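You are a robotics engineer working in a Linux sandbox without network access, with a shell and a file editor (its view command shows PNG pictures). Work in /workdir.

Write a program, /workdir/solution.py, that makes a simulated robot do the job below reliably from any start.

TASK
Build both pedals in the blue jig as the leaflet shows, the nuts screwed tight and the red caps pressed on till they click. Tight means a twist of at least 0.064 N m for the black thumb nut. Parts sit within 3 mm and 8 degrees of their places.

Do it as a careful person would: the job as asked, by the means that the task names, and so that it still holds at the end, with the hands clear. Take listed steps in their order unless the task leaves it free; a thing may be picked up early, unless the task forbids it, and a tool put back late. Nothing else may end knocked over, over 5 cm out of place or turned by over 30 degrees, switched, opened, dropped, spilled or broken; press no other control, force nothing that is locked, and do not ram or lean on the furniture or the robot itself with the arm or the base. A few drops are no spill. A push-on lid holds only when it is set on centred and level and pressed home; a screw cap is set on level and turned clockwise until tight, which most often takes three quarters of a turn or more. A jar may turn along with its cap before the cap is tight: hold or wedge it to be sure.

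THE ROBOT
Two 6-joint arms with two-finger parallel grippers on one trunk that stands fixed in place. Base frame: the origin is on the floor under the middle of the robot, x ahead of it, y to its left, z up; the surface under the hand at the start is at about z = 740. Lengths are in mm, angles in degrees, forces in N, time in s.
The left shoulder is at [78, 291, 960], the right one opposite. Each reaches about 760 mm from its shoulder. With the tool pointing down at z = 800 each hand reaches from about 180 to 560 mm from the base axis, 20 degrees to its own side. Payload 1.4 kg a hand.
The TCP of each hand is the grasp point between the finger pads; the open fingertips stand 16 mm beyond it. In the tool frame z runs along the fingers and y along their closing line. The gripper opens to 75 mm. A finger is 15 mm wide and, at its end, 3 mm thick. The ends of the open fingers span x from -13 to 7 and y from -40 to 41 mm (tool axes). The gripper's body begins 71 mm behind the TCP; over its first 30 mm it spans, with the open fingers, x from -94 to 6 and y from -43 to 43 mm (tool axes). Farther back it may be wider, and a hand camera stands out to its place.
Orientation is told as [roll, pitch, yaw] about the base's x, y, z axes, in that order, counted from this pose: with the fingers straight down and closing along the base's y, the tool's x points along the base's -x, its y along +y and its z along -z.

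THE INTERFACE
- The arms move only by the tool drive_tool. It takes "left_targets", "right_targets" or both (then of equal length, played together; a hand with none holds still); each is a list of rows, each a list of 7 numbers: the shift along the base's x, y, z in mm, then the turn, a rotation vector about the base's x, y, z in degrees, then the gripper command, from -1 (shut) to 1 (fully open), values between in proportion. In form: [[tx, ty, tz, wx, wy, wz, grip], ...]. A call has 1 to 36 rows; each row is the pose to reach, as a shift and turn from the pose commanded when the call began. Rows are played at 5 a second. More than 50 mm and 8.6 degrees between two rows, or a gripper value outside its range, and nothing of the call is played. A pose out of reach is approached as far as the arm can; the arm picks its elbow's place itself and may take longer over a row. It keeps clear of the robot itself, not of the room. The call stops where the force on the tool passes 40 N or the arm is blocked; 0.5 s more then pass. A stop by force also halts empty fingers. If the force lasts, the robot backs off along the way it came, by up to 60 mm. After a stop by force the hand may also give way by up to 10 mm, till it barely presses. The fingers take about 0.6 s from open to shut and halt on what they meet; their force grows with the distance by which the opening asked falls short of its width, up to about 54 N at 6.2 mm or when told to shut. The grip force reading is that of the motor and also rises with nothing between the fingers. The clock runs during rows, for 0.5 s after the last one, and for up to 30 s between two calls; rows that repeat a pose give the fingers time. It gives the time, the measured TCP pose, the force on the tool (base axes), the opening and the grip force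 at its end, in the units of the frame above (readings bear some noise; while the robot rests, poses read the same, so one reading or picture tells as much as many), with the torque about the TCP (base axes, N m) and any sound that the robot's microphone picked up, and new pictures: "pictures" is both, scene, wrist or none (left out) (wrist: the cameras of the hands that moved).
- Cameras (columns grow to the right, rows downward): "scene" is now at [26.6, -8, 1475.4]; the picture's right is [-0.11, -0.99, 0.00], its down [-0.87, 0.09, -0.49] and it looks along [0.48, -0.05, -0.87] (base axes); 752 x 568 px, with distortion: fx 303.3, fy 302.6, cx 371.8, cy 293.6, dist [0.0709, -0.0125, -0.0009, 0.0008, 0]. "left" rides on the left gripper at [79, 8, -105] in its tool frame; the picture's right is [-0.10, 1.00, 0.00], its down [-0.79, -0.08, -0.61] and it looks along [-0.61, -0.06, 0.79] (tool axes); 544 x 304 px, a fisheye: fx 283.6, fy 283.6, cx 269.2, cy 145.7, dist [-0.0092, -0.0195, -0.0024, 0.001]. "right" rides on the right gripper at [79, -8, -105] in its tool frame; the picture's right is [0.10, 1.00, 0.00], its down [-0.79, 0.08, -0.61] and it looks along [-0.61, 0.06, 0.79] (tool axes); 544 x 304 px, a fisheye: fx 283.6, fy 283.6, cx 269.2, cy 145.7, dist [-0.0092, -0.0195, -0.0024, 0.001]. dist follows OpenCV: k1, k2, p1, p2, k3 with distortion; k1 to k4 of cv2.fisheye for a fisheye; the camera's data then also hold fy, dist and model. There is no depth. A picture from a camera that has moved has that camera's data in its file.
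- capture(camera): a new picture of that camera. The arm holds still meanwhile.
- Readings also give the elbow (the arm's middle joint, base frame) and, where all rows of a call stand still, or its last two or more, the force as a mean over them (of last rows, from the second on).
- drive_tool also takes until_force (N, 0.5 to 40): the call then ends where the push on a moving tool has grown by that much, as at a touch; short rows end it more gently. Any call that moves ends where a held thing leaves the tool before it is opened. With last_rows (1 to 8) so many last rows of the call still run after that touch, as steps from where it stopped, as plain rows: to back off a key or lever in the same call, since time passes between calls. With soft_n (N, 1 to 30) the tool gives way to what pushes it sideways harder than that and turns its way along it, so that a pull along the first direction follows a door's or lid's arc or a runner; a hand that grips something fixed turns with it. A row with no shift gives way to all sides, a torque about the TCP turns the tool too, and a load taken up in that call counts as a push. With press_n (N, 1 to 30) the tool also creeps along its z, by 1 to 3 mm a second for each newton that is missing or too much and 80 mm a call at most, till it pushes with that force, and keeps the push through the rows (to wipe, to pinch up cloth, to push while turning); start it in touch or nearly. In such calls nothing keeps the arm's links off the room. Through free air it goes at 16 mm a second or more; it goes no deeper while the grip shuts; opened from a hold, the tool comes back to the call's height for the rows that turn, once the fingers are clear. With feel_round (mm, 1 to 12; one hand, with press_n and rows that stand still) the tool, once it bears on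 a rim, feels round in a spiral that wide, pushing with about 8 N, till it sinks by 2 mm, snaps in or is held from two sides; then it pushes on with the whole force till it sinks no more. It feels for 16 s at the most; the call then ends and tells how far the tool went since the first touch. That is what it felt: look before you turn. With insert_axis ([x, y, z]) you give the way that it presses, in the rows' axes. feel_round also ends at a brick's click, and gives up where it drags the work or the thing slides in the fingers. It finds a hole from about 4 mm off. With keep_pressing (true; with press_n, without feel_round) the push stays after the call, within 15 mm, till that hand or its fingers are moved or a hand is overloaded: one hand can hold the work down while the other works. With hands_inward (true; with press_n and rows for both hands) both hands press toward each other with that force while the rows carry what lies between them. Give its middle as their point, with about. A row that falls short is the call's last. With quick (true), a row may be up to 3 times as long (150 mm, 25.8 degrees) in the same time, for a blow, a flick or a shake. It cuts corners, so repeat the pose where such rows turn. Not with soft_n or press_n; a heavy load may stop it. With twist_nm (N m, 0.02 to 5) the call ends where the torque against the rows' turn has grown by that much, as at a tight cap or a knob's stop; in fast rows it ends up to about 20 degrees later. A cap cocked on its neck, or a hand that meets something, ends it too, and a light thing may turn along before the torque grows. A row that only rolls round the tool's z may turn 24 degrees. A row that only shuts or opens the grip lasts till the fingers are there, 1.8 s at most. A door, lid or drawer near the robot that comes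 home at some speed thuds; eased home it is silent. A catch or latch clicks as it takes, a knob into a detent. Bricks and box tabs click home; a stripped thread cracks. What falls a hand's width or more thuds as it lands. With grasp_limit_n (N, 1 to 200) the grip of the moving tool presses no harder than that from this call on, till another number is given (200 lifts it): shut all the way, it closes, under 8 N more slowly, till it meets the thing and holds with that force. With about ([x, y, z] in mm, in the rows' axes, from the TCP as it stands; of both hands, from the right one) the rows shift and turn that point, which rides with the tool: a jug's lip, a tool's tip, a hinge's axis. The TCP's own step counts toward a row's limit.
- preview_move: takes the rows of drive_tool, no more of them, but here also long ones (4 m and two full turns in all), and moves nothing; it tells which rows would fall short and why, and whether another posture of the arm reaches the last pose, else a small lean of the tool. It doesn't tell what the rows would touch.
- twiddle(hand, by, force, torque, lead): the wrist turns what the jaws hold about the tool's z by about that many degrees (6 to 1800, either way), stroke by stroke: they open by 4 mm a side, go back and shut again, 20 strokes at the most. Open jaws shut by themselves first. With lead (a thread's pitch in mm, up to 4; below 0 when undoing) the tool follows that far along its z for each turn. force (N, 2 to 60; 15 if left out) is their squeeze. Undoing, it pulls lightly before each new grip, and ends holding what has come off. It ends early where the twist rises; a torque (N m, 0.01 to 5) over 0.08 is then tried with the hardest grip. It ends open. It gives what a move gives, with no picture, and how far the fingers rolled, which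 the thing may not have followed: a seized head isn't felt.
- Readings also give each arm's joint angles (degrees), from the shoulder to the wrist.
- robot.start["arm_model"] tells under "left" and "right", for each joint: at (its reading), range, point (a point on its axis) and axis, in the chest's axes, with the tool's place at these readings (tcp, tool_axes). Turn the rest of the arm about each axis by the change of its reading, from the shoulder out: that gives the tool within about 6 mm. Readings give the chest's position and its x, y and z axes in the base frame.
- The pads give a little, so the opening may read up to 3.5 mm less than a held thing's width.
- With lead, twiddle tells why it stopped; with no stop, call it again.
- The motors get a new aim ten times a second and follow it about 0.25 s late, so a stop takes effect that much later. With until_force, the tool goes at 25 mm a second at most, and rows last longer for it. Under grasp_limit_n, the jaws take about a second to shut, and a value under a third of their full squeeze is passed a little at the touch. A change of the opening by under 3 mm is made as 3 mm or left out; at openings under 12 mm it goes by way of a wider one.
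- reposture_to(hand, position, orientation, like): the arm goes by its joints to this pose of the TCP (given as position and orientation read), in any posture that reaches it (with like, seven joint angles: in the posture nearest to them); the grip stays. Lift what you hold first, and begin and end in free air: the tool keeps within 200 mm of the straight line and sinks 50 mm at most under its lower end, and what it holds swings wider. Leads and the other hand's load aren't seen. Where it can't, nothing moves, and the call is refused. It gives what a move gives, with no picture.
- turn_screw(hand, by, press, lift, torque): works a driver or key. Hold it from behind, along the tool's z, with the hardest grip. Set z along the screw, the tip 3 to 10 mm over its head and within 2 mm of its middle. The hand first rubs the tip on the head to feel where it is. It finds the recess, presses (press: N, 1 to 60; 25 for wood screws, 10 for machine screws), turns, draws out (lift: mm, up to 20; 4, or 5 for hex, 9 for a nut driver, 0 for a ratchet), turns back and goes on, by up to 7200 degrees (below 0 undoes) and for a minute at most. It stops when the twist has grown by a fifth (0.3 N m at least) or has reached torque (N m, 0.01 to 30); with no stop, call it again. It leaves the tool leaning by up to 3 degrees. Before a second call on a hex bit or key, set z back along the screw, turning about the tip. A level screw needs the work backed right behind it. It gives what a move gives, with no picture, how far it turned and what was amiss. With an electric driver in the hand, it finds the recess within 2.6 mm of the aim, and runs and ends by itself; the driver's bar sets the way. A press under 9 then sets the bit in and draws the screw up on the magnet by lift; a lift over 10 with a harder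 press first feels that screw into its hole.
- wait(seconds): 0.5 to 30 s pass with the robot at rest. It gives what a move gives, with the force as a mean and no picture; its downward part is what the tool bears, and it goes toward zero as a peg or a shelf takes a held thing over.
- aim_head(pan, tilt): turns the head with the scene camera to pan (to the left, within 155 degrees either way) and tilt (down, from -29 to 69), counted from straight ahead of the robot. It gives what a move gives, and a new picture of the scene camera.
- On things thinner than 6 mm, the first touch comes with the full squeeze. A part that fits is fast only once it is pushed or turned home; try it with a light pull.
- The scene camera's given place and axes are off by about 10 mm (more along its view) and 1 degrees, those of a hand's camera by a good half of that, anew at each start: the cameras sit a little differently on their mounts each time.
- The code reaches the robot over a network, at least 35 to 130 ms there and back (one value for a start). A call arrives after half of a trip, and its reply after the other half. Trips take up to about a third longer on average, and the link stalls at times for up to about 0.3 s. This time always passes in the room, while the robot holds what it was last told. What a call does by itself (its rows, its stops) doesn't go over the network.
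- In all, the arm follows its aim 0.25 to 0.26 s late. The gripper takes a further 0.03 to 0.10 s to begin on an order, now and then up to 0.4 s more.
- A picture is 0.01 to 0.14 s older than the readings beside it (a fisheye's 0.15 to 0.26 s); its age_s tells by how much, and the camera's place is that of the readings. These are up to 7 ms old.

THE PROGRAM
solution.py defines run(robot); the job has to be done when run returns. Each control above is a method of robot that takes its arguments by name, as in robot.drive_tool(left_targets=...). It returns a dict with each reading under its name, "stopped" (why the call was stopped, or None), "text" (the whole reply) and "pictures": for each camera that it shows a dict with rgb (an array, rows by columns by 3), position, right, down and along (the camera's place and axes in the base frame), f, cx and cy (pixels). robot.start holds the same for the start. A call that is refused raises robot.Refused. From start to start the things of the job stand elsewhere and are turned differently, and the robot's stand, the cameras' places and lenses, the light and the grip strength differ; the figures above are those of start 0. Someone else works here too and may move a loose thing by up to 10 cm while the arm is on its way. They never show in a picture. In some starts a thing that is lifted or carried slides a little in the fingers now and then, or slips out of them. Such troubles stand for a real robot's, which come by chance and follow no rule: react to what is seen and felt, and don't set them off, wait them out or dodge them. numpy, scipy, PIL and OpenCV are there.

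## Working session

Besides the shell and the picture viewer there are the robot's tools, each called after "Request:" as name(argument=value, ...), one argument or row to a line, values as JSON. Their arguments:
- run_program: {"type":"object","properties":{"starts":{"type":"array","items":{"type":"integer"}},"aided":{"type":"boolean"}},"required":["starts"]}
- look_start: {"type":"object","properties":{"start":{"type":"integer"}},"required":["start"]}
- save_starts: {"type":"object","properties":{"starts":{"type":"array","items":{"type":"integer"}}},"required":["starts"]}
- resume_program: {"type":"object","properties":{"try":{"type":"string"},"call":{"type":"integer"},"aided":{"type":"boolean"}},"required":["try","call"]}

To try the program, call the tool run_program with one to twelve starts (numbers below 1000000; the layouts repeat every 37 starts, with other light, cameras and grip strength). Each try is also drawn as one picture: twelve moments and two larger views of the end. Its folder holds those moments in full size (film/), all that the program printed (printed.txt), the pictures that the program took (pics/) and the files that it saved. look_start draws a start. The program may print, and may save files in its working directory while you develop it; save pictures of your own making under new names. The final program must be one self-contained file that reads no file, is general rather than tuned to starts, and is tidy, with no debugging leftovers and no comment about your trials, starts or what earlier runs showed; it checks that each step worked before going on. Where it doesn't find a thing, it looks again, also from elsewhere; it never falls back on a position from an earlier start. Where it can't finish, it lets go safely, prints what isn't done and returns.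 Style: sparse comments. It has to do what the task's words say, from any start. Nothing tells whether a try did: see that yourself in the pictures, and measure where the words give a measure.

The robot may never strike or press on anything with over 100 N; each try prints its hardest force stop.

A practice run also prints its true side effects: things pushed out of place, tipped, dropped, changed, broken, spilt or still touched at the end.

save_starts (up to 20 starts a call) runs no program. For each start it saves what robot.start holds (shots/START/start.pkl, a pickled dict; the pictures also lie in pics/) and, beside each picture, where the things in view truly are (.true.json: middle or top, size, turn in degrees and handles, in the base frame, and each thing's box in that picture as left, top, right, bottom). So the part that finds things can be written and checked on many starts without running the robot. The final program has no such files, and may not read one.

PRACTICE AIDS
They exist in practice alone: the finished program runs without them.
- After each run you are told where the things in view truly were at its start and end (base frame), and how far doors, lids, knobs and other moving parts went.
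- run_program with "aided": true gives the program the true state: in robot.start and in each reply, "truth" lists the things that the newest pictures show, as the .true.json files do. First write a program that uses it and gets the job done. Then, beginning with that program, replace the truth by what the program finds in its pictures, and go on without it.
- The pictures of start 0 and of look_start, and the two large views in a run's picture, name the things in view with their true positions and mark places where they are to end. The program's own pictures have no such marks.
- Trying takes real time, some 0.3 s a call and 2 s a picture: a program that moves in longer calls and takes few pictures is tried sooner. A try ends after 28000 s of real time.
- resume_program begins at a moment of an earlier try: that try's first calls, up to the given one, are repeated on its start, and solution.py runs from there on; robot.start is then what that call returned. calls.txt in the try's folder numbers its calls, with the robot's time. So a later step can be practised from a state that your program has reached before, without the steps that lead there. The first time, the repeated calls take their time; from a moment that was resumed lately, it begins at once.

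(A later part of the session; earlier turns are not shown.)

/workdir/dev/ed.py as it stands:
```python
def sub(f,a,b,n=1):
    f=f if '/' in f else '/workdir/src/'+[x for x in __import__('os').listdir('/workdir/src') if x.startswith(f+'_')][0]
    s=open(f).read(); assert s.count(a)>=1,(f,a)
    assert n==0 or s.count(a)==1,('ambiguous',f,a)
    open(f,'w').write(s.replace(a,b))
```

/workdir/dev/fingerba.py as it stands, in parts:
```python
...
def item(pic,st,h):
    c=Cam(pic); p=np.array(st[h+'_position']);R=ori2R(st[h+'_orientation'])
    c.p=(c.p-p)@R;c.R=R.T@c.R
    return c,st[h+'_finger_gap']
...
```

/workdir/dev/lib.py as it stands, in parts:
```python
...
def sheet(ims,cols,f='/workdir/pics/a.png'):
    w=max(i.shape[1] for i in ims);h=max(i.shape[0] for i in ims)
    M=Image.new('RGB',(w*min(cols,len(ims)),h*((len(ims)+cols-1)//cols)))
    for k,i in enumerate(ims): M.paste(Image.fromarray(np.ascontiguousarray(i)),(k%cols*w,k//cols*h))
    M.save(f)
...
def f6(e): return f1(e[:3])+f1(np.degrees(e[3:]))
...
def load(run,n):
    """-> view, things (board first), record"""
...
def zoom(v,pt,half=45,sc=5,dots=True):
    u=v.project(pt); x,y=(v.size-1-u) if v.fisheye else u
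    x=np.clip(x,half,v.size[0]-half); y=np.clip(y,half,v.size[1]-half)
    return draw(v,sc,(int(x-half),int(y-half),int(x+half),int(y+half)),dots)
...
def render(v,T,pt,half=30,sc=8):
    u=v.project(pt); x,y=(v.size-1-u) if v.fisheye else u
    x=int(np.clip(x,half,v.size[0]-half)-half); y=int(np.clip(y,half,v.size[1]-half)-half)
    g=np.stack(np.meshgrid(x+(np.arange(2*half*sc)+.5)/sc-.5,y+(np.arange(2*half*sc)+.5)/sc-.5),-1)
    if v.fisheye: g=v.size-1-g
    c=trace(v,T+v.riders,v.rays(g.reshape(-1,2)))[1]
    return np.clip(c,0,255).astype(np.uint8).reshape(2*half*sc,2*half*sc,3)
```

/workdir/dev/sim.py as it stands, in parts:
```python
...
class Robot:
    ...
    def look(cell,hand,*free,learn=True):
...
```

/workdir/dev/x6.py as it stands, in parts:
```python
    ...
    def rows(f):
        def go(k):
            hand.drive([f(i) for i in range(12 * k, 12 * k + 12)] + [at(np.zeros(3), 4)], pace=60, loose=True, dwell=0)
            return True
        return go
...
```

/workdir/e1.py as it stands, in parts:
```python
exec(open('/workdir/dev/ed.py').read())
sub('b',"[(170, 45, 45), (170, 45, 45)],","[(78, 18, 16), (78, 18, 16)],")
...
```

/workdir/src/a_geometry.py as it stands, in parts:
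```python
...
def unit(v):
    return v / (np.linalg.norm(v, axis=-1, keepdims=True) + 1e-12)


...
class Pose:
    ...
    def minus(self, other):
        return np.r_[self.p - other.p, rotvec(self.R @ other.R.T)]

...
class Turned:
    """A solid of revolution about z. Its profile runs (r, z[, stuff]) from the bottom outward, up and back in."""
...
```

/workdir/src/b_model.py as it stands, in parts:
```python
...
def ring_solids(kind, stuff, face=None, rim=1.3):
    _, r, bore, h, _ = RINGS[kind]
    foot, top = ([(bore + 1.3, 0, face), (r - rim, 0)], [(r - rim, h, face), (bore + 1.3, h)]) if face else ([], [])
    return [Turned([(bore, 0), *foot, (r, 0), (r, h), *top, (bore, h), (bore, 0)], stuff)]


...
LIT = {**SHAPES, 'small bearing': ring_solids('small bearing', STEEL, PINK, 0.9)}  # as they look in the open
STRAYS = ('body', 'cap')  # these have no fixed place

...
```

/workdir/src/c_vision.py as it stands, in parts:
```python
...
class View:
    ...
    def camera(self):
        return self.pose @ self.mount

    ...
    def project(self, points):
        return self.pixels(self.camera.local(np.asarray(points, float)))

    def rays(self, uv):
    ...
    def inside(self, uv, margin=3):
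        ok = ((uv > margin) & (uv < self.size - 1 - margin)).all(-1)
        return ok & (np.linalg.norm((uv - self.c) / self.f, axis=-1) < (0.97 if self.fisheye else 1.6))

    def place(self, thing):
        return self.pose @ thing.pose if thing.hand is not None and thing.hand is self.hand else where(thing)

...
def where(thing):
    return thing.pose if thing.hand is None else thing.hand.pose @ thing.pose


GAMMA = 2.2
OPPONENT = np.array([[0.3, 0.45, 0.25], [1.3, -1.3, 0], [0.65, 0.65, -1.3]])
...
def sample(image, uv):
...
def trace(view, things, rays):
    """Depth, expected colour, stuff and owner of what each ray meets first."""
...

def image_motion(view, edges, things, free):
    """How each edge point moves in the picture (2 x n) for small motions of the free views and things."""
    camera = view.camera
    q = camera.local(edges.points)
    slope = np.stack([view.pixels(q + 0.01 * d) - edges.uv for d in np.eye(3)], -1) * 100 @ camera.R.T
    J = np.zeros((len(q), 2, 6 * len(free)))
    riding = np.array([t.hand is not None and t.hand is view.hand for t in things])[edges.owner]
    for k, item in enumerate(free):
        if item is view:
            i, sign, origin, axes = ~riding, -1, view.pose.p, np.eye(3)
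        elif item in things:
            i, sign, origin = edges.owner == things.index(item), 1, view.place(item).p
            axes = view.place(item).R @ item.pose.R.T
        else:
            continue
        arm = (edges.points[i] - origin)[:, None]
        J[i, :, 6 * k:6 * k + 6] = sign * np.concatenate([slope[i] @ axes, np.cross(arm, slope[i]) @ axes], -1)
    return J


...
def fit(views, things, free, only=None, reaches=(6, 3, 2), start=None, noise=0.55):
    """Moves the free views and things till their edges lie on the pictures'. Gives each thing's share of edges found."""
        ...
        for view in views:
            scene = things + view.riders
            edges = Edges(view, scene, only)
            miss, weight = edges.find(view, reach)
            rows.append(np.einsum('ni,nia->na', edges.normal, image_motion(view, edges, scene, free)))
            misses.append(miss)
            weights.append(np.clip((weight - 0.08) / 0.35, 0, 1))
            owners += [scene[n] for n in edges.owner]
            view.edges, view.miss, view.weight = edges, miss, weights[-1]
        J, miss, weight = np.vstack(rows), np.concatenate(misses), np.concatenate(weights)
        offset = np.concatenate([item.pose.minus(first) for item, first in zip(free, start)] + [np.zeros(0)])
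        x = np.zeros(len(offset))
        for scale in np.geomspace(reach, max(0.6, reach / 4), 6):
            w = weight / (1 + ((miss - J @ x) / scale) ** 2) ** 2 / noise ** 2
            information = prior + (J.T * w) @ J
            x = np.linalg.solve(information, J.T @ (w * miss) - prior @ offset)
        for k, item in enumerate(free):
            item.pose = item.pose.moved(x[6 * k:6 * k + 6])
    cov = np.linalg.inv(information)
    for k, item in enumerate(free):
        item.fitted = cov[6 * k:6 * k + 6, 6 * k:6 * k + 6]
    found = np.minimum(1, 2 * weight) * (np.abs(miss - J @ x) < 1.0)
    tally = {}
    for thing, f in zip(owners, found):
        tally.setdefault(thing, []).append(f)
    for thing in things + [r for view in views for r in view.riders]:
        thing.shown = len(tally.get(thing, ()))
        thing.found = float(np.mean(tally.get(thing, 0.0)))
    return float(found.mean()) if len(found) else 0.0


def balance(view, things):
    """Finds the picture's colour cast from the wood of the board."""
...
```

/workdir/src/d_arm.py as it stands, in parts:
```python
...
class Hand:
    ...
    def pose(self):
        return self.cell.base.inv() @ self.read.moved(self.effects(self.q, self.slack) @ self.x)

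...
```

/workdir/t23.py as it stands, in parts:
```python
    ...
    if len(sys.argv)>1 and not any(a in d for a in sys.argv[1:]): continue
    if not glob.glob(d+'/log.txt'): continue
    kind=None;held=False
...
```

```bash
cd /workdir; export OMP_NUM_THREADS=1; python3 - <<'E'
exec(open('/workdir/dev/ed.py').read())
sub('c', '''def image_motion(view, edges, things, free):''', '''class Pattern:
    """The pixels inside a thing's outline, set against how it should look. Each counts like a faint point of an edge."""

    def __init__(self, view, things, thing, blur):
        outline = view.project(view.place(thing) @ thing.skin)
        corner = np.floor(outline.min(0)) - 1
        size = np.clip(np.ceil(outline.max(0)) + 2 - corner, 4, 70).astype(int)
        uv = corner + np.stack(np.meshgrid(*map(np.arange, size)), -1)
        fine = uv + 0.25 * np.array([(1, 1), (1, -1), (-1, 1), (-1, -1)])[:, None, None]
        depth, colour, _, owner = trace(view, things, view.rays(fine.reshape(-1, 2)))
        own = owner == things.index(thing)
        layers = np.c_[own, own * (colour @ OPPONENT[0]) ** GAMMA, np.where(own, depth, 0)].reshape(4, *size[::-1], 3).mean(0)
        cover, light, depth = np.moveaxis(cv2.GaussianBlur(layers, (0, 0), 0.8), 2, 0)
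        inner = (cover > 0.85) & view.inside(uv)
        wanted, seen = np.log((light / (cover + 1e-6)) ** (1 / GAMMA) + 12), np.log(sample(view.image, uv) @ OPPONENT[0] + 12)
        if blur:
            wanted, seen = (cv2.GaussianBlur(a * inner, (0, 0), blur) / (cv2.GaussianBlur(1.0 * inner, (0, 0), blur) + 1e-6) for a in (wanted, seen))
        slope = np.stack(np.gradient(wanted, axis=(1, 0)), -1)[inner]
        wanted, seen = (a[inner] - a[inner].sum() / max(inner.sum(), 1) for a in (wanted, seen))
        self.uv, self.normal, self.owner = uv[inner], unit(slope), np.full(len(slope), things.index(thing))
        self.points = view.camera.p + view.rays(self.uv) * (depth / (cover + 1e-6))[inner, None]
        self.likeness = float(unit(wanted) @ unit(seen))
        gain = np.clip(np.linalg.norm(seen) / (np.linalg.norm(wanted) + 1e-6), 0.5, 2)
        slope = np.linalg.norm(slope, axis=1) + 1e-6
        self.miss, self.weight = (wanted - seen / gain) / slope, PW * slope ** 2 * max(self.likeness, 0)


PW = 2.0


def image_motion(view, edges, things, free):''')
sub('c', '''            view.edges, view.miss, view.weight = edges, miss, weights[-1]
''', '''            view.edges, view.miss, view.weight = edges, miss, weights[-1]
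        count, likeness = len(owners), {}
        for view, thing in itertools.product(views, [item for item in free if item in things and item.kind in PATTERNED]):
            scene = things + view.riders
            pattern = Pattern(view, scene, thing, max(reach - 3, 0) / 2.5)
            rows.append(np.einsum('ni,nia->na', pattern.normal, image_motion(view, pattern, scene, free)))
            misses.append(pattern.miss)
            weights.append(pattern.weight)
            likeness.setdefault(thing, []).append((pattern.likeness, len(pattern.uv)))
''')
sub('c', '''    found = np.minimum(1, 2 * weight) * (np.abs(miss - J @ x) < 1.0)
''', '''    found = (np.minimum(1, 2 * weight) * (np.abs(miss - J @ x) < 1.0))[:count]
''')
sub('c', '''        thing.found = float(np.mean(tally.get(thing, 0.0)))
''', '''        thing.found = float(np.mean(tally.get(thing, 0.0)))
        thing.likeness = likeness.get(thing, [(0, 0)])[0]
''')
sub('b', '''STRAYS = ''', '''PATTERNED = ('small bearing', 'large bearing')  # their faces show rings too fine to count as edges
STRAYS = ''')
sub('b', '''    foot, top = ([(bore + 1.3, 0, face), (r - rim, 0)], [(r - rim, h, face), (bore + 1.3, h)]) if face else ([], [])
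    return [Turned([(bore, 0), *foot, (r, 0), (r, h), *top, (bore, h), (bore, 0)], stuff)]''','''    foot, top = ([(bore + 1.3, 0, face), (r - rim, 0)], [(r - rim, h, face), (bore + 1.3, h)]) if face else ([], [])
    return [Turned([(bore, 0), *foot, (r, 0), (r, h), *top, (bore, h, DARK if face else stuff), (bore, 0)], stuff)]''')
E
cat > t26.py <<'E'
exec(open('dev/lib.py').read())
H=pickle.load(open('off/held.pkl','rb'))
kind=sys.argv[1]
for run,n,k,tilt,shown,found in H:
    if k!=kind: continue
    v,T,r=load(run,n); balance(v,T)
    t=[t for t in T if t.hand is not None][0]
    p0=t.pose; t0=time.time()
    fit([v],T,[t],only=[t],reaches=(6,3,2))
    print(run,n,'tilt',tilt,'was %d %.2f'%(shown,found),'now %d %.2f'%(t.shown,t.found),'like %.2f %d'%t.likeness,f6(t.pose.minus(p0)),'%.2fs'%(time.time()-t0))
E
python3 t26.py 'small bearing'
```

```text
020_start13 47 tilt 13 was 61 0.30 now 45 0.44 like 0.74 763 [0.1 0.0 0.1][0.1 1.6 -0.4] 0.03s
020_start13 48 tilt 12 was 63 0.49 now 45 0.58 like 0.54 769 [0.0 -0.0 -0.0][-0.1 1.5 0.1] 0.04s
020_start19 66 tilt 18 was 50 0.23 now 36 0.45 like 0.67 721 [0.0 -0.0 0.2][0.2 0.1 -0.1] 0.03s
020_start19 67 tilt 18 was 51 0.26 now 36 0.45 like 0.66 719 [0.1 -0.0 0.1][0.2 0.5 -0.3] 0.04s
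020_start19 68 tilt 18 was 54 0.24 now 37 0.48 like 0.69 715 [0.1 -0.0 0.2][0.3 0.7 -0.3] 0.04s
020_start19 69 tilt 19 was 56 0.27 now 38 0.49 like 0.67 718 [0.1 -0.1 0.2][0.2 0.7 -0.0] 0.04s
020_start19 70 tilt 19 was 53 0.26 now 35 0.47 like 0.68 720 [0.0 -0.1 0.2][0.2 0.5 0.0] 0.04s
021_start47 83 tilt 15 was 43 0.69 now 38 0.75 like 0.82 667 [-0.0 0.0 0.1][-0.2 0.3 0.3] 0.03s
021_start47 84 tilt 16 was 40 0.72 now 38 0.76 like 0.75 669 [-0.1 0.1 0.0][0.1 -0.7 -0.2] 0.04s
021_start47 85 tilt 16 was 38 0.72 now 37 0.77 like 0.78 668 [-0.1 0.1 0.1][0.2 -0.8 -0.2] 0.04s
021_start47 89 tilt 16 was 45 0.68 now 45 0.73 like 0.83 716 [-0.1 0.1 0.2][-1.4 -0.4 1.0] 0.03s
021_start47 90 tilt 16 was 40 0.64 now 42 0.72 like 0.58 712 [-0.0 0.1 0.2][-0.6 0.2 0.4] 0.03s
021_start52 112 tilt 31 was 40 0.44 now 34 0.51 like 0.76 707 [-0.0 0.0 0.3][-0.1 0.2 -0.1] 0.03s
021_start52 113 tilt 30 was 40 0.37 now 34 0.40 like 0.79 711 [0.2 0.1 0.3][-0.1 0.4 0.1] 0.03s
021_start52 114 tilt 31 was 41 0.41 now 35 0.46 like 0.80 709 [0.1 0.1 0.3][-0.2 0.4 0.1] 0.03s
021_start52 115 tilt 30 was 40 0.35 now 34 0.41 like 0.80 713 [0.1 0.0 0.3][-0.2 -0.1 0.3] 0.03s
021_start52 122 tilt 30 was 32 0.39 now 26 0.44 like 0.62 513 [0.1 0.1 0.2][-0.2 0.9 0.3] 0.03s
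021_start52 123 tilt 30 was 35 0.28 now 30 0.32 like 0.62 514 [0.1 0.0 0.1][-0.1 0.4 0.1] 0.03s
021_start52 124 tilt 30 was 36 0.33 now 30 0.40 like 0.63 517 [0.1 0.0 0.1][-0.1 0.3 0.1] 0.03s
021_start52 125 tilt 31 was 36 0.27 now 30 0.36 like 0.61 518 [0.1 0.0 0.1][-0.1 0.1 0.2] 0.03s
021_start52 126 tilt 31 was 36 0.27 now 31 0.31 like 0.60 518 [0.1 0.0 0.2][-0.2 0.1 0.2] 0.03s
021_start52 127 tilt 33 was 36 0.30 now 30 0.35 like 0.68 512 [0.2 -0.0 0.1][-0.0 0.7 0.2] 0.03s
021_start60 78 tilt 15 was 39 0.79 now 40 0.81 like 0.76 834 [-0.0 0.1 0.1][0.1 -0.4 -0.6] 0.03s
021_start60 79 tilt 16 was 43 0.77 now 43 0.79 like 0.70 828 [0.1 -0.0 0.2][-0.1 0.6 0.2] 0.04s
021_start60 80 tilt 16 was 44 0.76 now 42 0.78 like 0.71 827 [0.1 -0.0 0.2][-0.1 0.5 0.2] 0.04s
021_start60 86 tilt 15 was 44 0.69 now 42 0.65 like 0.84 836 [0.0 -0.0 -0.0][0.1 -0.3 -0.7] 0.03s
021_start60 87 tilt 16 was 46 0.82 now 46 0.80 like 0.80 833 [-0.1 -0.0 0.1][0.4 -1.0 -0.3] 0.04s
021_start60 88 tilt 16 was 45 0.85 now 45 0.83 like 0.78 834 [-0.1 -0.0 0.1][0.4 -0.9 -0.3] 0.04s
024_start0 88 tilt 16 was 46 0.75 now 46 0.73 like 0.74 806 [-0.0 0.1 0.2][0.1 -0.5 -0.3] 0.03s
024_start0 95 tilt -28 was 26 0.48 now 31 0.49 like 0.47 394 [-0.0 0.0 -0.0][0.0 -0.4 -0.0] 0.02s
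024_start0 96 tilt 54 was 25 0.49 now 32 0.47 like -0.03 395 [-0.0 -0.0 0.0][-0.1 -0.8 0.3] 0.02s
024_start0 97 tilt 62 was 28 0.85 now 20 0.88 like -0.18 381 [0.1 -0.0 0.1][0.1 0.6 -0.3] 0.02s
024_start0 98 tilt 62 was 28 0.96 now 20 0.95 like -0.04 379 [0.1 -0.0 0.1][0.0 0.5 -0.1] 0.02s
024_start0 105 tilt 20 was 41 0.79 now 40 0.81 like 0.84 790 [-0.0 0.1 0.2][-0.3 -0.0 -0.0] 0.03s
024_start13 127 tilt 16 was 38 0.62 now 39 0.65 like 0.80 797 [-0.1 0.0 0.1][0.0 -0.5 -0.3] 0.03s
024_start19 72 tilt 30 was 38 0.34 now 31 0.38 like 0.52 609 [0.1 0.0 0.2][0.1 1.2 -0.1] 0.03s
024_start4 77 tilt 21 was 41 0.84 now 38 0.81 like 0.76 723 [-0.0 -0.1 0.1][0.2 -0.2 -0.3] 0.03s
024_start4 134 tilt 15 was 44 0.55 now 44 0.58 like 0.80 736 [-0.1 -0.1 0.2][-0.0 -1.0 -0.2] 0.03s
025_start39 127 tilt 40 was 36 0.34 now 33 0.40 like 0.27 600 [-0.2 0.0 -0.1][0.0 -1.4 -0.0] 0.03s
025_start39 128 tilt 42 was 35 0.45 now 35 0.44 like 0.36 603 [-0.0 0.1 0.0][-0.2 -0.3 0.4] 0.03s
025_start39 129 tilt 42 was 34 0.42 now 32 0.42 like 0.50 618 [-0.0 0.0 0.1][-0.3 -0.1 0.5] 0.03s
025_start39 130 tilt 56 was 50 0.66 now 33 0.65 like 0.13 414 [-0.2 -0.1 -0.0][0.2 -0.3 -0.7] 0.02s
025_start39 136 tilt 30 was 34 0.57 now 28 0.68 like 0.66 713 [-0.0 0.1 0.2][-0.4 0.5 0.5] 0.03s
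025_start39 137 tilt 31 was 40 0.48 now 33 0.56 like 0.62 720 [0.0 0.1 0.2][-0.4 0.7 0.4] 0.03s
025_start39 138 tilt 31 was 39 0.49 now 33 0.57 like 0.62 719 [-0.0 0.1 0.2][-0.5 0.4 0.5] 0.03s
025_start39 139 tilt 30 was 37 0.45 now 32 0.53 like 0.61 721 [-0.0 0.1 0.2][-0.3 0.2 0.3] 0.03s
025_start39 140 tilt 31 was 40 0.43 now 34 0.55 like 0.61 733 [-0.0 0.1 0.2][-0.4 0.0 0.4] 0.03s
025_start40 92 tilt 26 was 82 0.60 now 79 0.61 like 0.86 973 [-0.0 -0.0 0.1][0.3 -0.2 -0.8] 0.04s
025_start40 93 tilt 27 was 78 0.51 now 76 0.55 like 0.85 971 [-0.1 0.0 0.1][-0.0 -1.5 -0.1] 0.04s
025_start40 99 tilt 30 was 38 0.31 now 32 0.37 like 0.34 600 [0.1 0.0 0.1][0.1 0.7 -0.1] 0.03s
025_start40 100 tilt 30 was 41 0.21 now 35 0.28 like 0.33 600 [0.1 0.0 0.1][-0.1 0.7 0.1] 0.03s
025_start40 101 tilt 30 was 40 0.22 now 35 0.28 like 0.36 601 [0.1 0.0 0.1][-0.1 0.7 0.1] 0.03s
025_start40 102 tilt 29 was 39 0.15 now 33 0.18 like 0.34 603 [0.1 0.0 0.1][-0.0 0.9 -0.0] 0.03s
025_start40 103 tilt 30 was 39 0.15 now 33 0.25 like 0.40 595 [0.1 0.1 0.2][0.1 1.0 -0.1] 0.03s
025_start40 104 tilt 31 was 41 0.23 now 36 0.28 like 0.41 591 [0.2 0.2 0.3][0.2 1.6 -0.3] 0.03s
025_start44 97 tilt 0 was 57 0.46 now 53 0.41 like 0.54 864 [0.1 0.2 0.1][-0.2 1.2 -0.0] 0.04s
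025_start44 98 tilt -1 was 54 0.44 now 51 0.47 like 0.52 862 [0.0 0.1 0.2][-0.1 0.7 -0.1] 0.06s
025_start44 99 tilt -1 was 53 0.50 now 52 0.50 like 0.53 863 [0.0 0.0 0.2][-0.1 0.7 -0.0] 0.06s
025_start44 100 tilt -1 was 52 0.46 now 52 0.49 like 0.54 861 [0.0 0.0 0.2][-0.2 0.7 -0.0] 0.06s
025_start44 101 tilt -1 was 52 0.44 now 52 0.46 like 0.53 861 [0.0 0.1 0.2][-0.2 0.8 -0.0] 0.06s
025_start44 108 tilt 15 was 40 0.61 now 39 0.62 like 0.69 792 [0.0 0.0 0.0][0.2 0.1 -0.3] 0.03s
025_start44 109 tilt 16 was 39 0.76 now 38 0.79 like 0.73 792 [-0.1 0.0 0.1][-0.1 -0.6 -0.2] 0.04s
025_start44 110 tilt 16 was 41 0.78 now 40 0.81 like 0.73 789 [-0.1 0.0 0.1][-0.1 -0.7 -0.2] 0.04s
025_start44 111 tilt 17 was 41 0.75 now 40 0.78 like 0.72 791 [-0.1 0.0 0.2][-0.1 -0.6 -0.1] 0.04s
025_start45 109 tilt 15 was 43 0.72 now 42 0.74 like 0.77 832 [0.0 -0.0 0.1][0.3 -0.4 -0.7] 0.03s
025_start45 110 tilt 15 was 44 0.73 now 42 0.76 like 0.81 832 [-0.1 -0.0 0.1][0.2 -0.7 -0.5] 0.04s
025_start45 111 tilt 16 was 44 0.76 now 42 0.77 like 0.80 831 [-0.0 -0.0 0.0][0.1 -0.6 -0.6] 0.04s
025_start45 115 tilt 25 was 42 0.51 now 37 0.61 like 0.76 712 [-0.0 -0.1 0.2][0.7 0.3 -0.8] 0.03s
025_start45 116 tilt 26 was 39 0.41 now 32 0.37 like 0.74 715 [0.0 0.0 0.3][-0.2 0.2 0.3] 0.03s
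025_start45 117 tilt 26 was 37 0.29 now 32 0.34 like 0.76 715 [0.0 -0.0 0.2][-0.2 -0.3 0.4] 0.03s
025_start62 123 tilt 35 was 34 0.39 now 31 0.41 like 0.58 539 [0.0 0.0 0.1][-0.0 0.4 0.0] 0.03s
025_start62 124 tilt 36 was 35 0.25 now 31 0.32 like 0.63 538 [0.0 0.1 0.1][0.0 0.3 -0.1] 0.03s
025_start62 125 tilt 36 was 33 0.21 now 27 0.30 like 0.64 545 [0.0 0.2 0.1][0.2 -0.2 -0.3] 0.03s
025_start62 126 tilt 36 was 31 0.28 now 27 0.29 like 0.65 553 [-0.2 0.1 -0.1][0.1 -0.4 -0.2] 0.03s
025_start62 127 tilt 36 was 35 0.26 now 32 0.30 like 0.60 545 [0.0 0.1 0.1][-0.1 0.2 0.1] 0.03s
025_start62 137 tilt 30 was 35 0.43 now 29 0.51 like 0.67 614 [0.1 0.0 0.1][0.0 0.8 0.1] 0.03s
025_start62 138 tilt 30 was 37 0.38 now 33 0.46 like 0.71 619 [0.1 -0.0 0.2][-0.1 1.1 -0.0] 0.03s
025_start62 139 tilt 30 was 38 0.36 now 32 0.42 like 0.67 617 [0.1 0.1 0.2][-0.1 1.2 0.1] 0.03s
025_start70 87 tilt 31 was 40 0.37 now 34 0.45 like 0.62 570 [-0.1 -0.0 0.1][0.2 0.2 -0.3] 0.03s
025_start70 88 tilt 33 was 40 0.32 now 34 0.35 like 0.60 569 [-0.0 -0.0 0.0][0.3 0.1 -0.4] 0.03s
025_start70 89 tilt 32 was 40 0.24 now 34 0.29 like 0.58 565 [0.0 -0.1 0.1][0.2 0.4 -0.3] 0.03s
025_start70 93 tilt 35 was 34 0.39 now 28 0.49 like 0.63 727 [-0.0 0.1 0.2][-0.2 0.3 0.4] 0.03s
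025_start70 94 tilt 35 was 42 0.39 now 36 0.44 like 0.68 728 [-0.0 -0.1 0.2][-0.4 0.1 0.8] 0.03s
025_start70 95 tilt 35 was 42 0.36 now 36 0.39 like 0.67 713 [0.0 -0.0 0.3][-0.4 0.1 1.0] 0.03s
025_start70 96 tilt 36 was 42 0.36 now 36 0.41 like 0.67 707 [0.1 -0.0 0.3][-0.3 0.4 0.8] 0.03s
025_start70 97 tilt 36 was 41 0.37 now 36 0.46 like 0.66 710 [0.1 -0.1 0.2][-0.4 0.3 0.8] 0.03s
025_start93 72 tilt 30 was 39 0.39 now 33 0.47 like 0.72 634 [0.0 -0.0 0.2][0.1 0.6 -0.0] 0.03s
025_start93 73 tilt 31 was 39 0.33 now 33 0.36 like 0.76 636 [0.0 -0.0 0.2][0.1 0.1 0.0] 0.03s
025_start93 74 tilt 56 was 33 0.42 now 18 0.49 like -0.06 374 [0.3 0.0 0.2][0.1 -0.6 -0.3] 0.03s
025_start93 75 tilt 53 was 32 0.44 now 48 0.38 like -0.13 343 [-0.4 -0.1 -0.3][0.3 -0.1 -1.0] 0.03s
025_start93 76 tilt 60 was 48 0.48 now 48 0.50 like -0.31 379 [0.1 -0.1 -0.1][-0.2 0.7 0.8] 0.03s
```

```bash
cd /workdir; export OMP_NUM_THREADS=1; cat > t27.py <<'E'
exec(open('dev/lib.py').read())
ims=[]
L=[('025_start40',92),('025_start44',98),('025_start40',99),('025_start40',102),('025_start39',127),('025_start39',129),('021_start47',90),('024_start19',72)]
for run,n in L:
    v,T,r=load(run,n)
    t=[t for t in T if t.hand is not None][0]
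    c=v.place(t)@(0,0,3)
    z=zoom(v,c,24,6,False); z=np.clip(255*(z/255.)**0.65*1.3,0,255).astype(np.uint8)
    ims+= [z, render(v,T,c,24,6)]
sheet(ims,4)
E
python3 t27.py
```

```text
(no output)
```

View /workdir/pics/a.png

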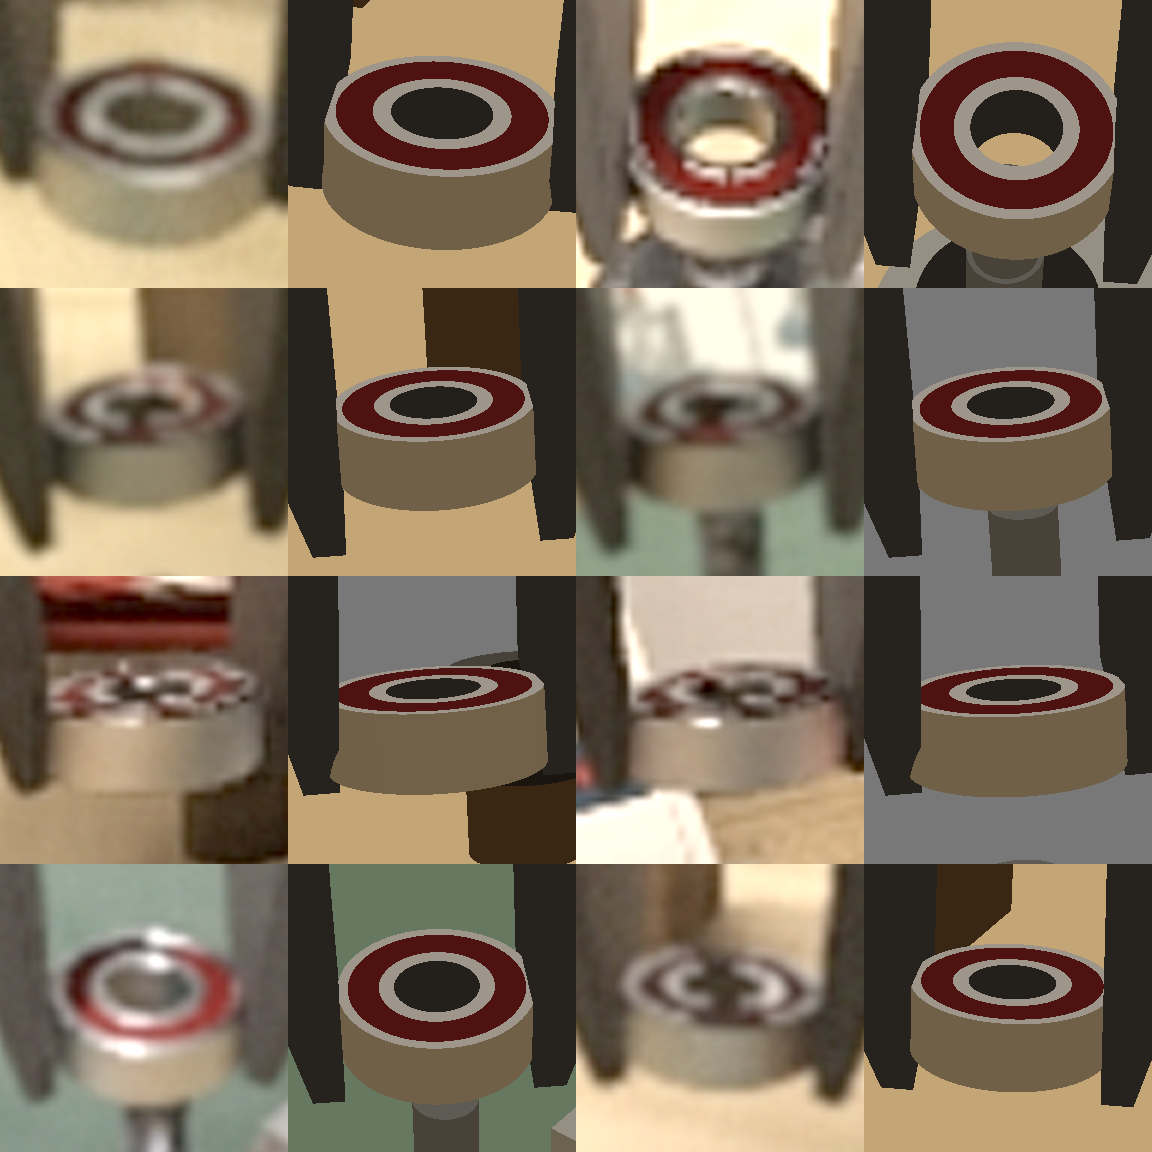

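```bash
cd /workdir; grep -B1 -A2 SLID runs/02[0-5]_*/log.txt | grep -v 'miss ' | sed -E 's#runs/##; s#/log.txt##; s/ e\[[^|]*\|/ |/' | cut -c1-130
```

```text
020_start13-  #60 c288 l 665 0.95 | bush 20 0.54 d[0.1 -0.1 -0.0][-0.0 0.1 0.0] | body 212 0.43 d[-0.1 0.0 -0.0][-0.1 -0.2 -0.2]
020_start13:    SLID [-2.0 0.0 1.8][-0.2 -4.4 0.2] 0.72
020_start13-TRIAL bush direct [-0.5 -0.4] 3.7
020_start13-TRIAL bush direct [-0.4 -0.0] 3.8
--
021_start47-  #163 c521 l 474 0.95 | cap 52 0.43 d[-0.5 0.0 -0.0][0.1 -2.0 0.2]
021_start47:    SLID [-2.4 0.1 2.7][-0.1 -0.2 -0.3] 0.60
021_start47-  #164 c523 l 474 0.96 | cap 52 0.62 d[0.1 -0.1 -0.3][0.1 -0.2 0.1]
--
021_start47-  #211 c667 l 876 0.92 | reflector 37 0.68 d[-0.1 -0.1 0.0][0.1 -0.1 0.0] | body 240 0.59 d[-0.0 0.0 0.0][0.0 0.0 -0.1
021_start47:    SLID [0.8 0.4 -1.7][-0.7 1.1 -1.6] 0.89
021_start47-  #212 c669 l 888 0.92 | reflector 51 0.86 d[-0.0 -0.0 -0.0][0.0 -0.0 -0.1] | body 242 0.63 d[0.0 -0.0 0.0][0.1 0.1 0.
--
021_start60-  #19 c56 l 701 0.93 | spindle 66 0.46 d[-3.8 -1.4 1.8][1.2 -4.0 -0.6]
021_start60:    SLID [7.1 0.9 9.3][-0.3 4.8 2.3] 0.85
021_start60-  #20 c59 l 1210 0.90 | spindle 83 0.79 d[-0.1 0.0 0.1][0.0 -0.3 0.6]
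--
024_start0-  #66 c189 l 1179 0.85 | body 401 0.19 d[0.6 0.4 -0.8][1.2 0.4 3.3]
024_start0:    SLID [5.6 -0.3 14.5][-0.1 -3.2 -0.9] 0.58
024_start0-  #67 c192 l 924 0.94 | body 363 0.66 d[0.0 -0.0 0.0][0.0 0.0 0.0] | spindle 0 0.00 d[0.1 -0.0 0.0][-0.2 0.2 0.0]
--
024_start0-  #96 c288 r 594 0.86 | small bearing 25 0.49 d[-0.1 -0.1 -0.0][-0.2 -0.6 0.5] | body 187 0.75 d[-0.2 0.3 -0.0][-0.1 -0
024_start0:    SLID [0.9 -0.0 -0.5][-0.1 9.0 1.1] 0.73
024_start0-  #97 c290 r 495 0.83 | small bearing 28 0.85 d[-0.2 -0.1 -0.0][0.2 -0.8 -0.8] | body 159 0.70 d[-0.1 0.0 0.1][0.0 -0.1
--
024_start4-  #51 c154 l 613 0.93 | large bearing 80 0.39 d[-1.7 0.3 -1.2][0.1 1.9 0.2]
024_start4:    SLID [2.4 -0.5 4.2][-1.2 47.4 2.0] 0.63
024_start4-  #52 c157 l 1129 0.86 | large bearing 87 0.51 d[-0.1 -0.2 -0.0][-0.5 0.5 0.1] | spindle 52 0.84 d[0.0 -0.0 0.0][0.1 0.
--
025_start39-  #58 c165 l 309 0.87 | large bearing 39 0.50 d[0.0 0.0 0.1][-0.1 0.1 0.1] | spindle 55 0.99 d[0.0 0.1 -0.0][-0.0 0.0 
025_start39:    SLID [-2.8 0.0 8.4][-0.1 13.3 0.5] 0.64
025_start39-  #59 c167 l 219 0.85 | large bearing 53 0.70 d[-0.1 0.0 0.2][-0.0 -0.2 0.1] | spindle 26 1.00 d[0.0 0.1 -0.0][-0.1 0.
--
025_start39-  #129 c368 l 481 0.89 | small bearing 34 0.42 d[0.0 0.0 0.1][-0.2 -0.7 0.4] | body 270 0.71 d[-0.1 -0.0 -0.0][0.1 0.1
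025_start39:    SLID [1.8 0.1 1.0][-0.0 15.5 -0.1] 0.82
025_start39-  #130 c370 l 471 0.85 | small bearing 50 0.66 d[0.0 -0.1 0.1][0.0 -1.1 -0.0] | body 241 0.63 d[-0.0 0.0 -0.0][-0.1 0.
--
025_start39-  #249 c814 l 548 0.87 | cap 95 0.37 d[-0.9 -0.2 0.9][0.1 -4.6 -0.2] | body 238 0.12 d[0.1 -0.2 0.0][0.4 0.1 -0.3]
025_start39:    SLID [4.1 0.5 -4.4][-0.1 15.2 1.6] 0.56
025_start39-  #250 c816 l 521 0.84 | cap 97 0.43 d[-0.4 -0.3 -1.1][0.4 7.6 -1.2] | body 242 0.13 d[0.1 -0.3 0.0][0.6 -0.0 1.9]
--
025_start40-  #38 c110 l 395 0.91 | spindle 76 0.50 d[3.6 0.6 -0.8][-0.5 3.1 -0.3]
025_start40:    SLID [-0.0 -0.6 9.5][-1.9 -3.2 -4.8] 0.82
025_start40-  #39 c113 l 893 0.88 | spindle 83 0.81 d[-0.3 0.0 0.2][-0.3 -0.3 -0.6]
--
025_start40-  #86 c250 r 876 0.85 | body 359 0.32 d[2.8 0.6 -2.0][-1.0 3.7 -0.3] | spindle 7 0.03 d[-0.0 0.0 -0.0][-0.0 -0.0 0.0]
025_start40:    SLID [-0.5 -0.3 5.5][0.2 -3.9 -0.3] 0.65
025_start40-  #87 c252 r 882 0.82 | body 361 0.66 d[0.0 -0.0 -0.1][0.1 0.0 0.0] | spindle 6 0.51 d[0.0 -0.0 0.0][0.1 0.1 -0.0]
--
025_start44-  #69 c202 r 575 0.49 | body 517 0.37 d[-3.3 -1.2 0.1][-0.6 -0.3 -0.8]
025_start44:    SLID [7.2 -0.4 -2.2][-0.4 3.8 -0.6] 0.57
025_start44-set down body [70.0 -34.6 12.9] [-0.5 0.9 0.0] (c202 t450 r683)
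025_start44-  #70 c205 r 1037 0.85 | body 445 0.30 d[0.4 -0.6 -1.8][-0.7 1.1 -0.3]
--
025_start44-  #220 c691 l 763 0.91 | reflector 45 0.46 d[0.1 0.3 -0.0][-0.7 -0.0 -0.3]
025_start44:    SLID [0.1 0.2 -6.6][0.1 -0.9 0.1] 0.62
025_start44-  #221 c694 l 826 0.92 | reflector 45 0.75 d[1.1 -0.0 -0.2][0.5 1.1 1.0] | body 232 0.65 d[-0.0 -0.0 0.0][0.1 0.1 0.6]
025_start44-  #222 c696 l 806 0.90 | reflector 44 0.68 d[0.0 0.2 -0.0][-0.5 -0.0 -0.8] | body 226 0.62 d[0.4 0.4 0.0][-1.3 0.8 -0.
025_start44:    SLID [-1.9 -0.3 4.9][0.5 -3.6 0.5] 0.82
025_start44-  #223 c698 l 844 0.92 | reflector 50 0.79 d[0.1 -0.1 -0.2][0.5 0.2 0.6] | body 242 0.61 d[-0.4 -0.4 -0.0][1.1 -0.8 -0
--
025_start62-  #19 c51 l 746 0.75 | cap 47 0.68 d[0.0 -0.1 0.0][-0.0 -0.1 -0.1]
025_start62:    SLID [-0.8 -0.0 1.0][0.0 4.1 0.0] 0.86
025_start62-  down [-0.3 -1.8 -0.5][0.2 -0.1 -0.1] gap 25.0 F[-0.6 -0.4 2.7] lag[0.3 -0.9 2.0]
--
025_start62-  #26 c71 r 803 0.95 | cap 56 0.41 d[-0.0 0.1 0.2][0.1 -0.1 0.1]
025_start62:    SLID [-3.4 -0.1 3.1][0.0 -1.2 0.1] 0.60
025_start62-  down [1.9 -0.4 -3.3][0.3 0.0 -0.3] gap 24.6 F[0.2 1.2 -1.1] lag[1.2 0.3 -0.9]
--
025_start70-  #179 c611 l 720 0.92 | cap 119 0.16 d[-0.0 0.2 0.1][-0.3 -0.1 0.6] | body 115 0.59 d[-0.2 0.3 -0.1][-0.3 -0.3 0.4]
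025_start70:    SLID [-2.7 -0.9 -1.9][0.2 2.2 -2.5] 0.64
025_start70-  #180 c613 l 739 0.91 | cap 108 0.54 d[-0.1 -0.2 0.1][0.1 0.1 -0.3] | body 154 0.53 d[0.1 0.1 -0.0][0.1 0.1 -0.2]
--
025_start93-  #73 c214 r 855 0.80 | small bearing 39 0.33 d[0.0 0.0 0.0][0.0 0.2 -0.0] | body 309 0.85 d[0.1 -0.5 -0.1][0.2 -0.5 0
025_start93:    SLID [0.5 0.4 -6.9][-1.6 24.0 5.2] 0.62
025_start93-  #74 c216 r 608 0.74 | small bearing 33 0.42 d[1.0 -0.0 0.7][0.2 -1.2 -0.6] | body 233 0.81 d[0.4 0.1 0.1][-0.4 1.1 -
--
025_start93-  #75 c218 r 632 0.77 | small bearing 32 0.44 d[-0.4 0.0 -0.3][-0.2 2.0 0.6] | body 243 0.78 d[-0.6 0.0 -0.1][0.4 -1.0
025_start93:    SLID [6.4 0.2 0.5][0.8 3.7 -3.9] 0.59
025_start93-  #76 c220 r 522 0.83 | small bearing 48 0.48 d[0.4 -0.1 0.2][-0.3 0.2 1.4] | body 214 0.77 d[0.0 -0.0 0.0][0.1 0.1 0.
```

```bash
cd /workdir; export OMP_NUM_THREADS=1; cat > t28.py <<'E'
exec(open('dev/lib.py').read())
ims=[]
L=[('025_start39',58),('025_start39',129),('025_start44',220),('021_start47',163),('025_start62',26),('025_start70',179)]
for run,n in L:
  for m in (n-1,n,n+1):
    v,T,r=load(run,m)
    t=[t for t in T if t.hand is not None]
    c=v.pose@(0,0,9 if n!=220 else 25)
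    z=zoom(v,c,50,2,False); z=np.ascontiguousarray(np.clip(255*(z/255.)**0.65*1.2,0,255).astype(np.uint8))
    ims+= [z, render(v,T,c,50,2)]
sheet(ims,6)
E
python3 t28.py
```

```text
(no output)
```

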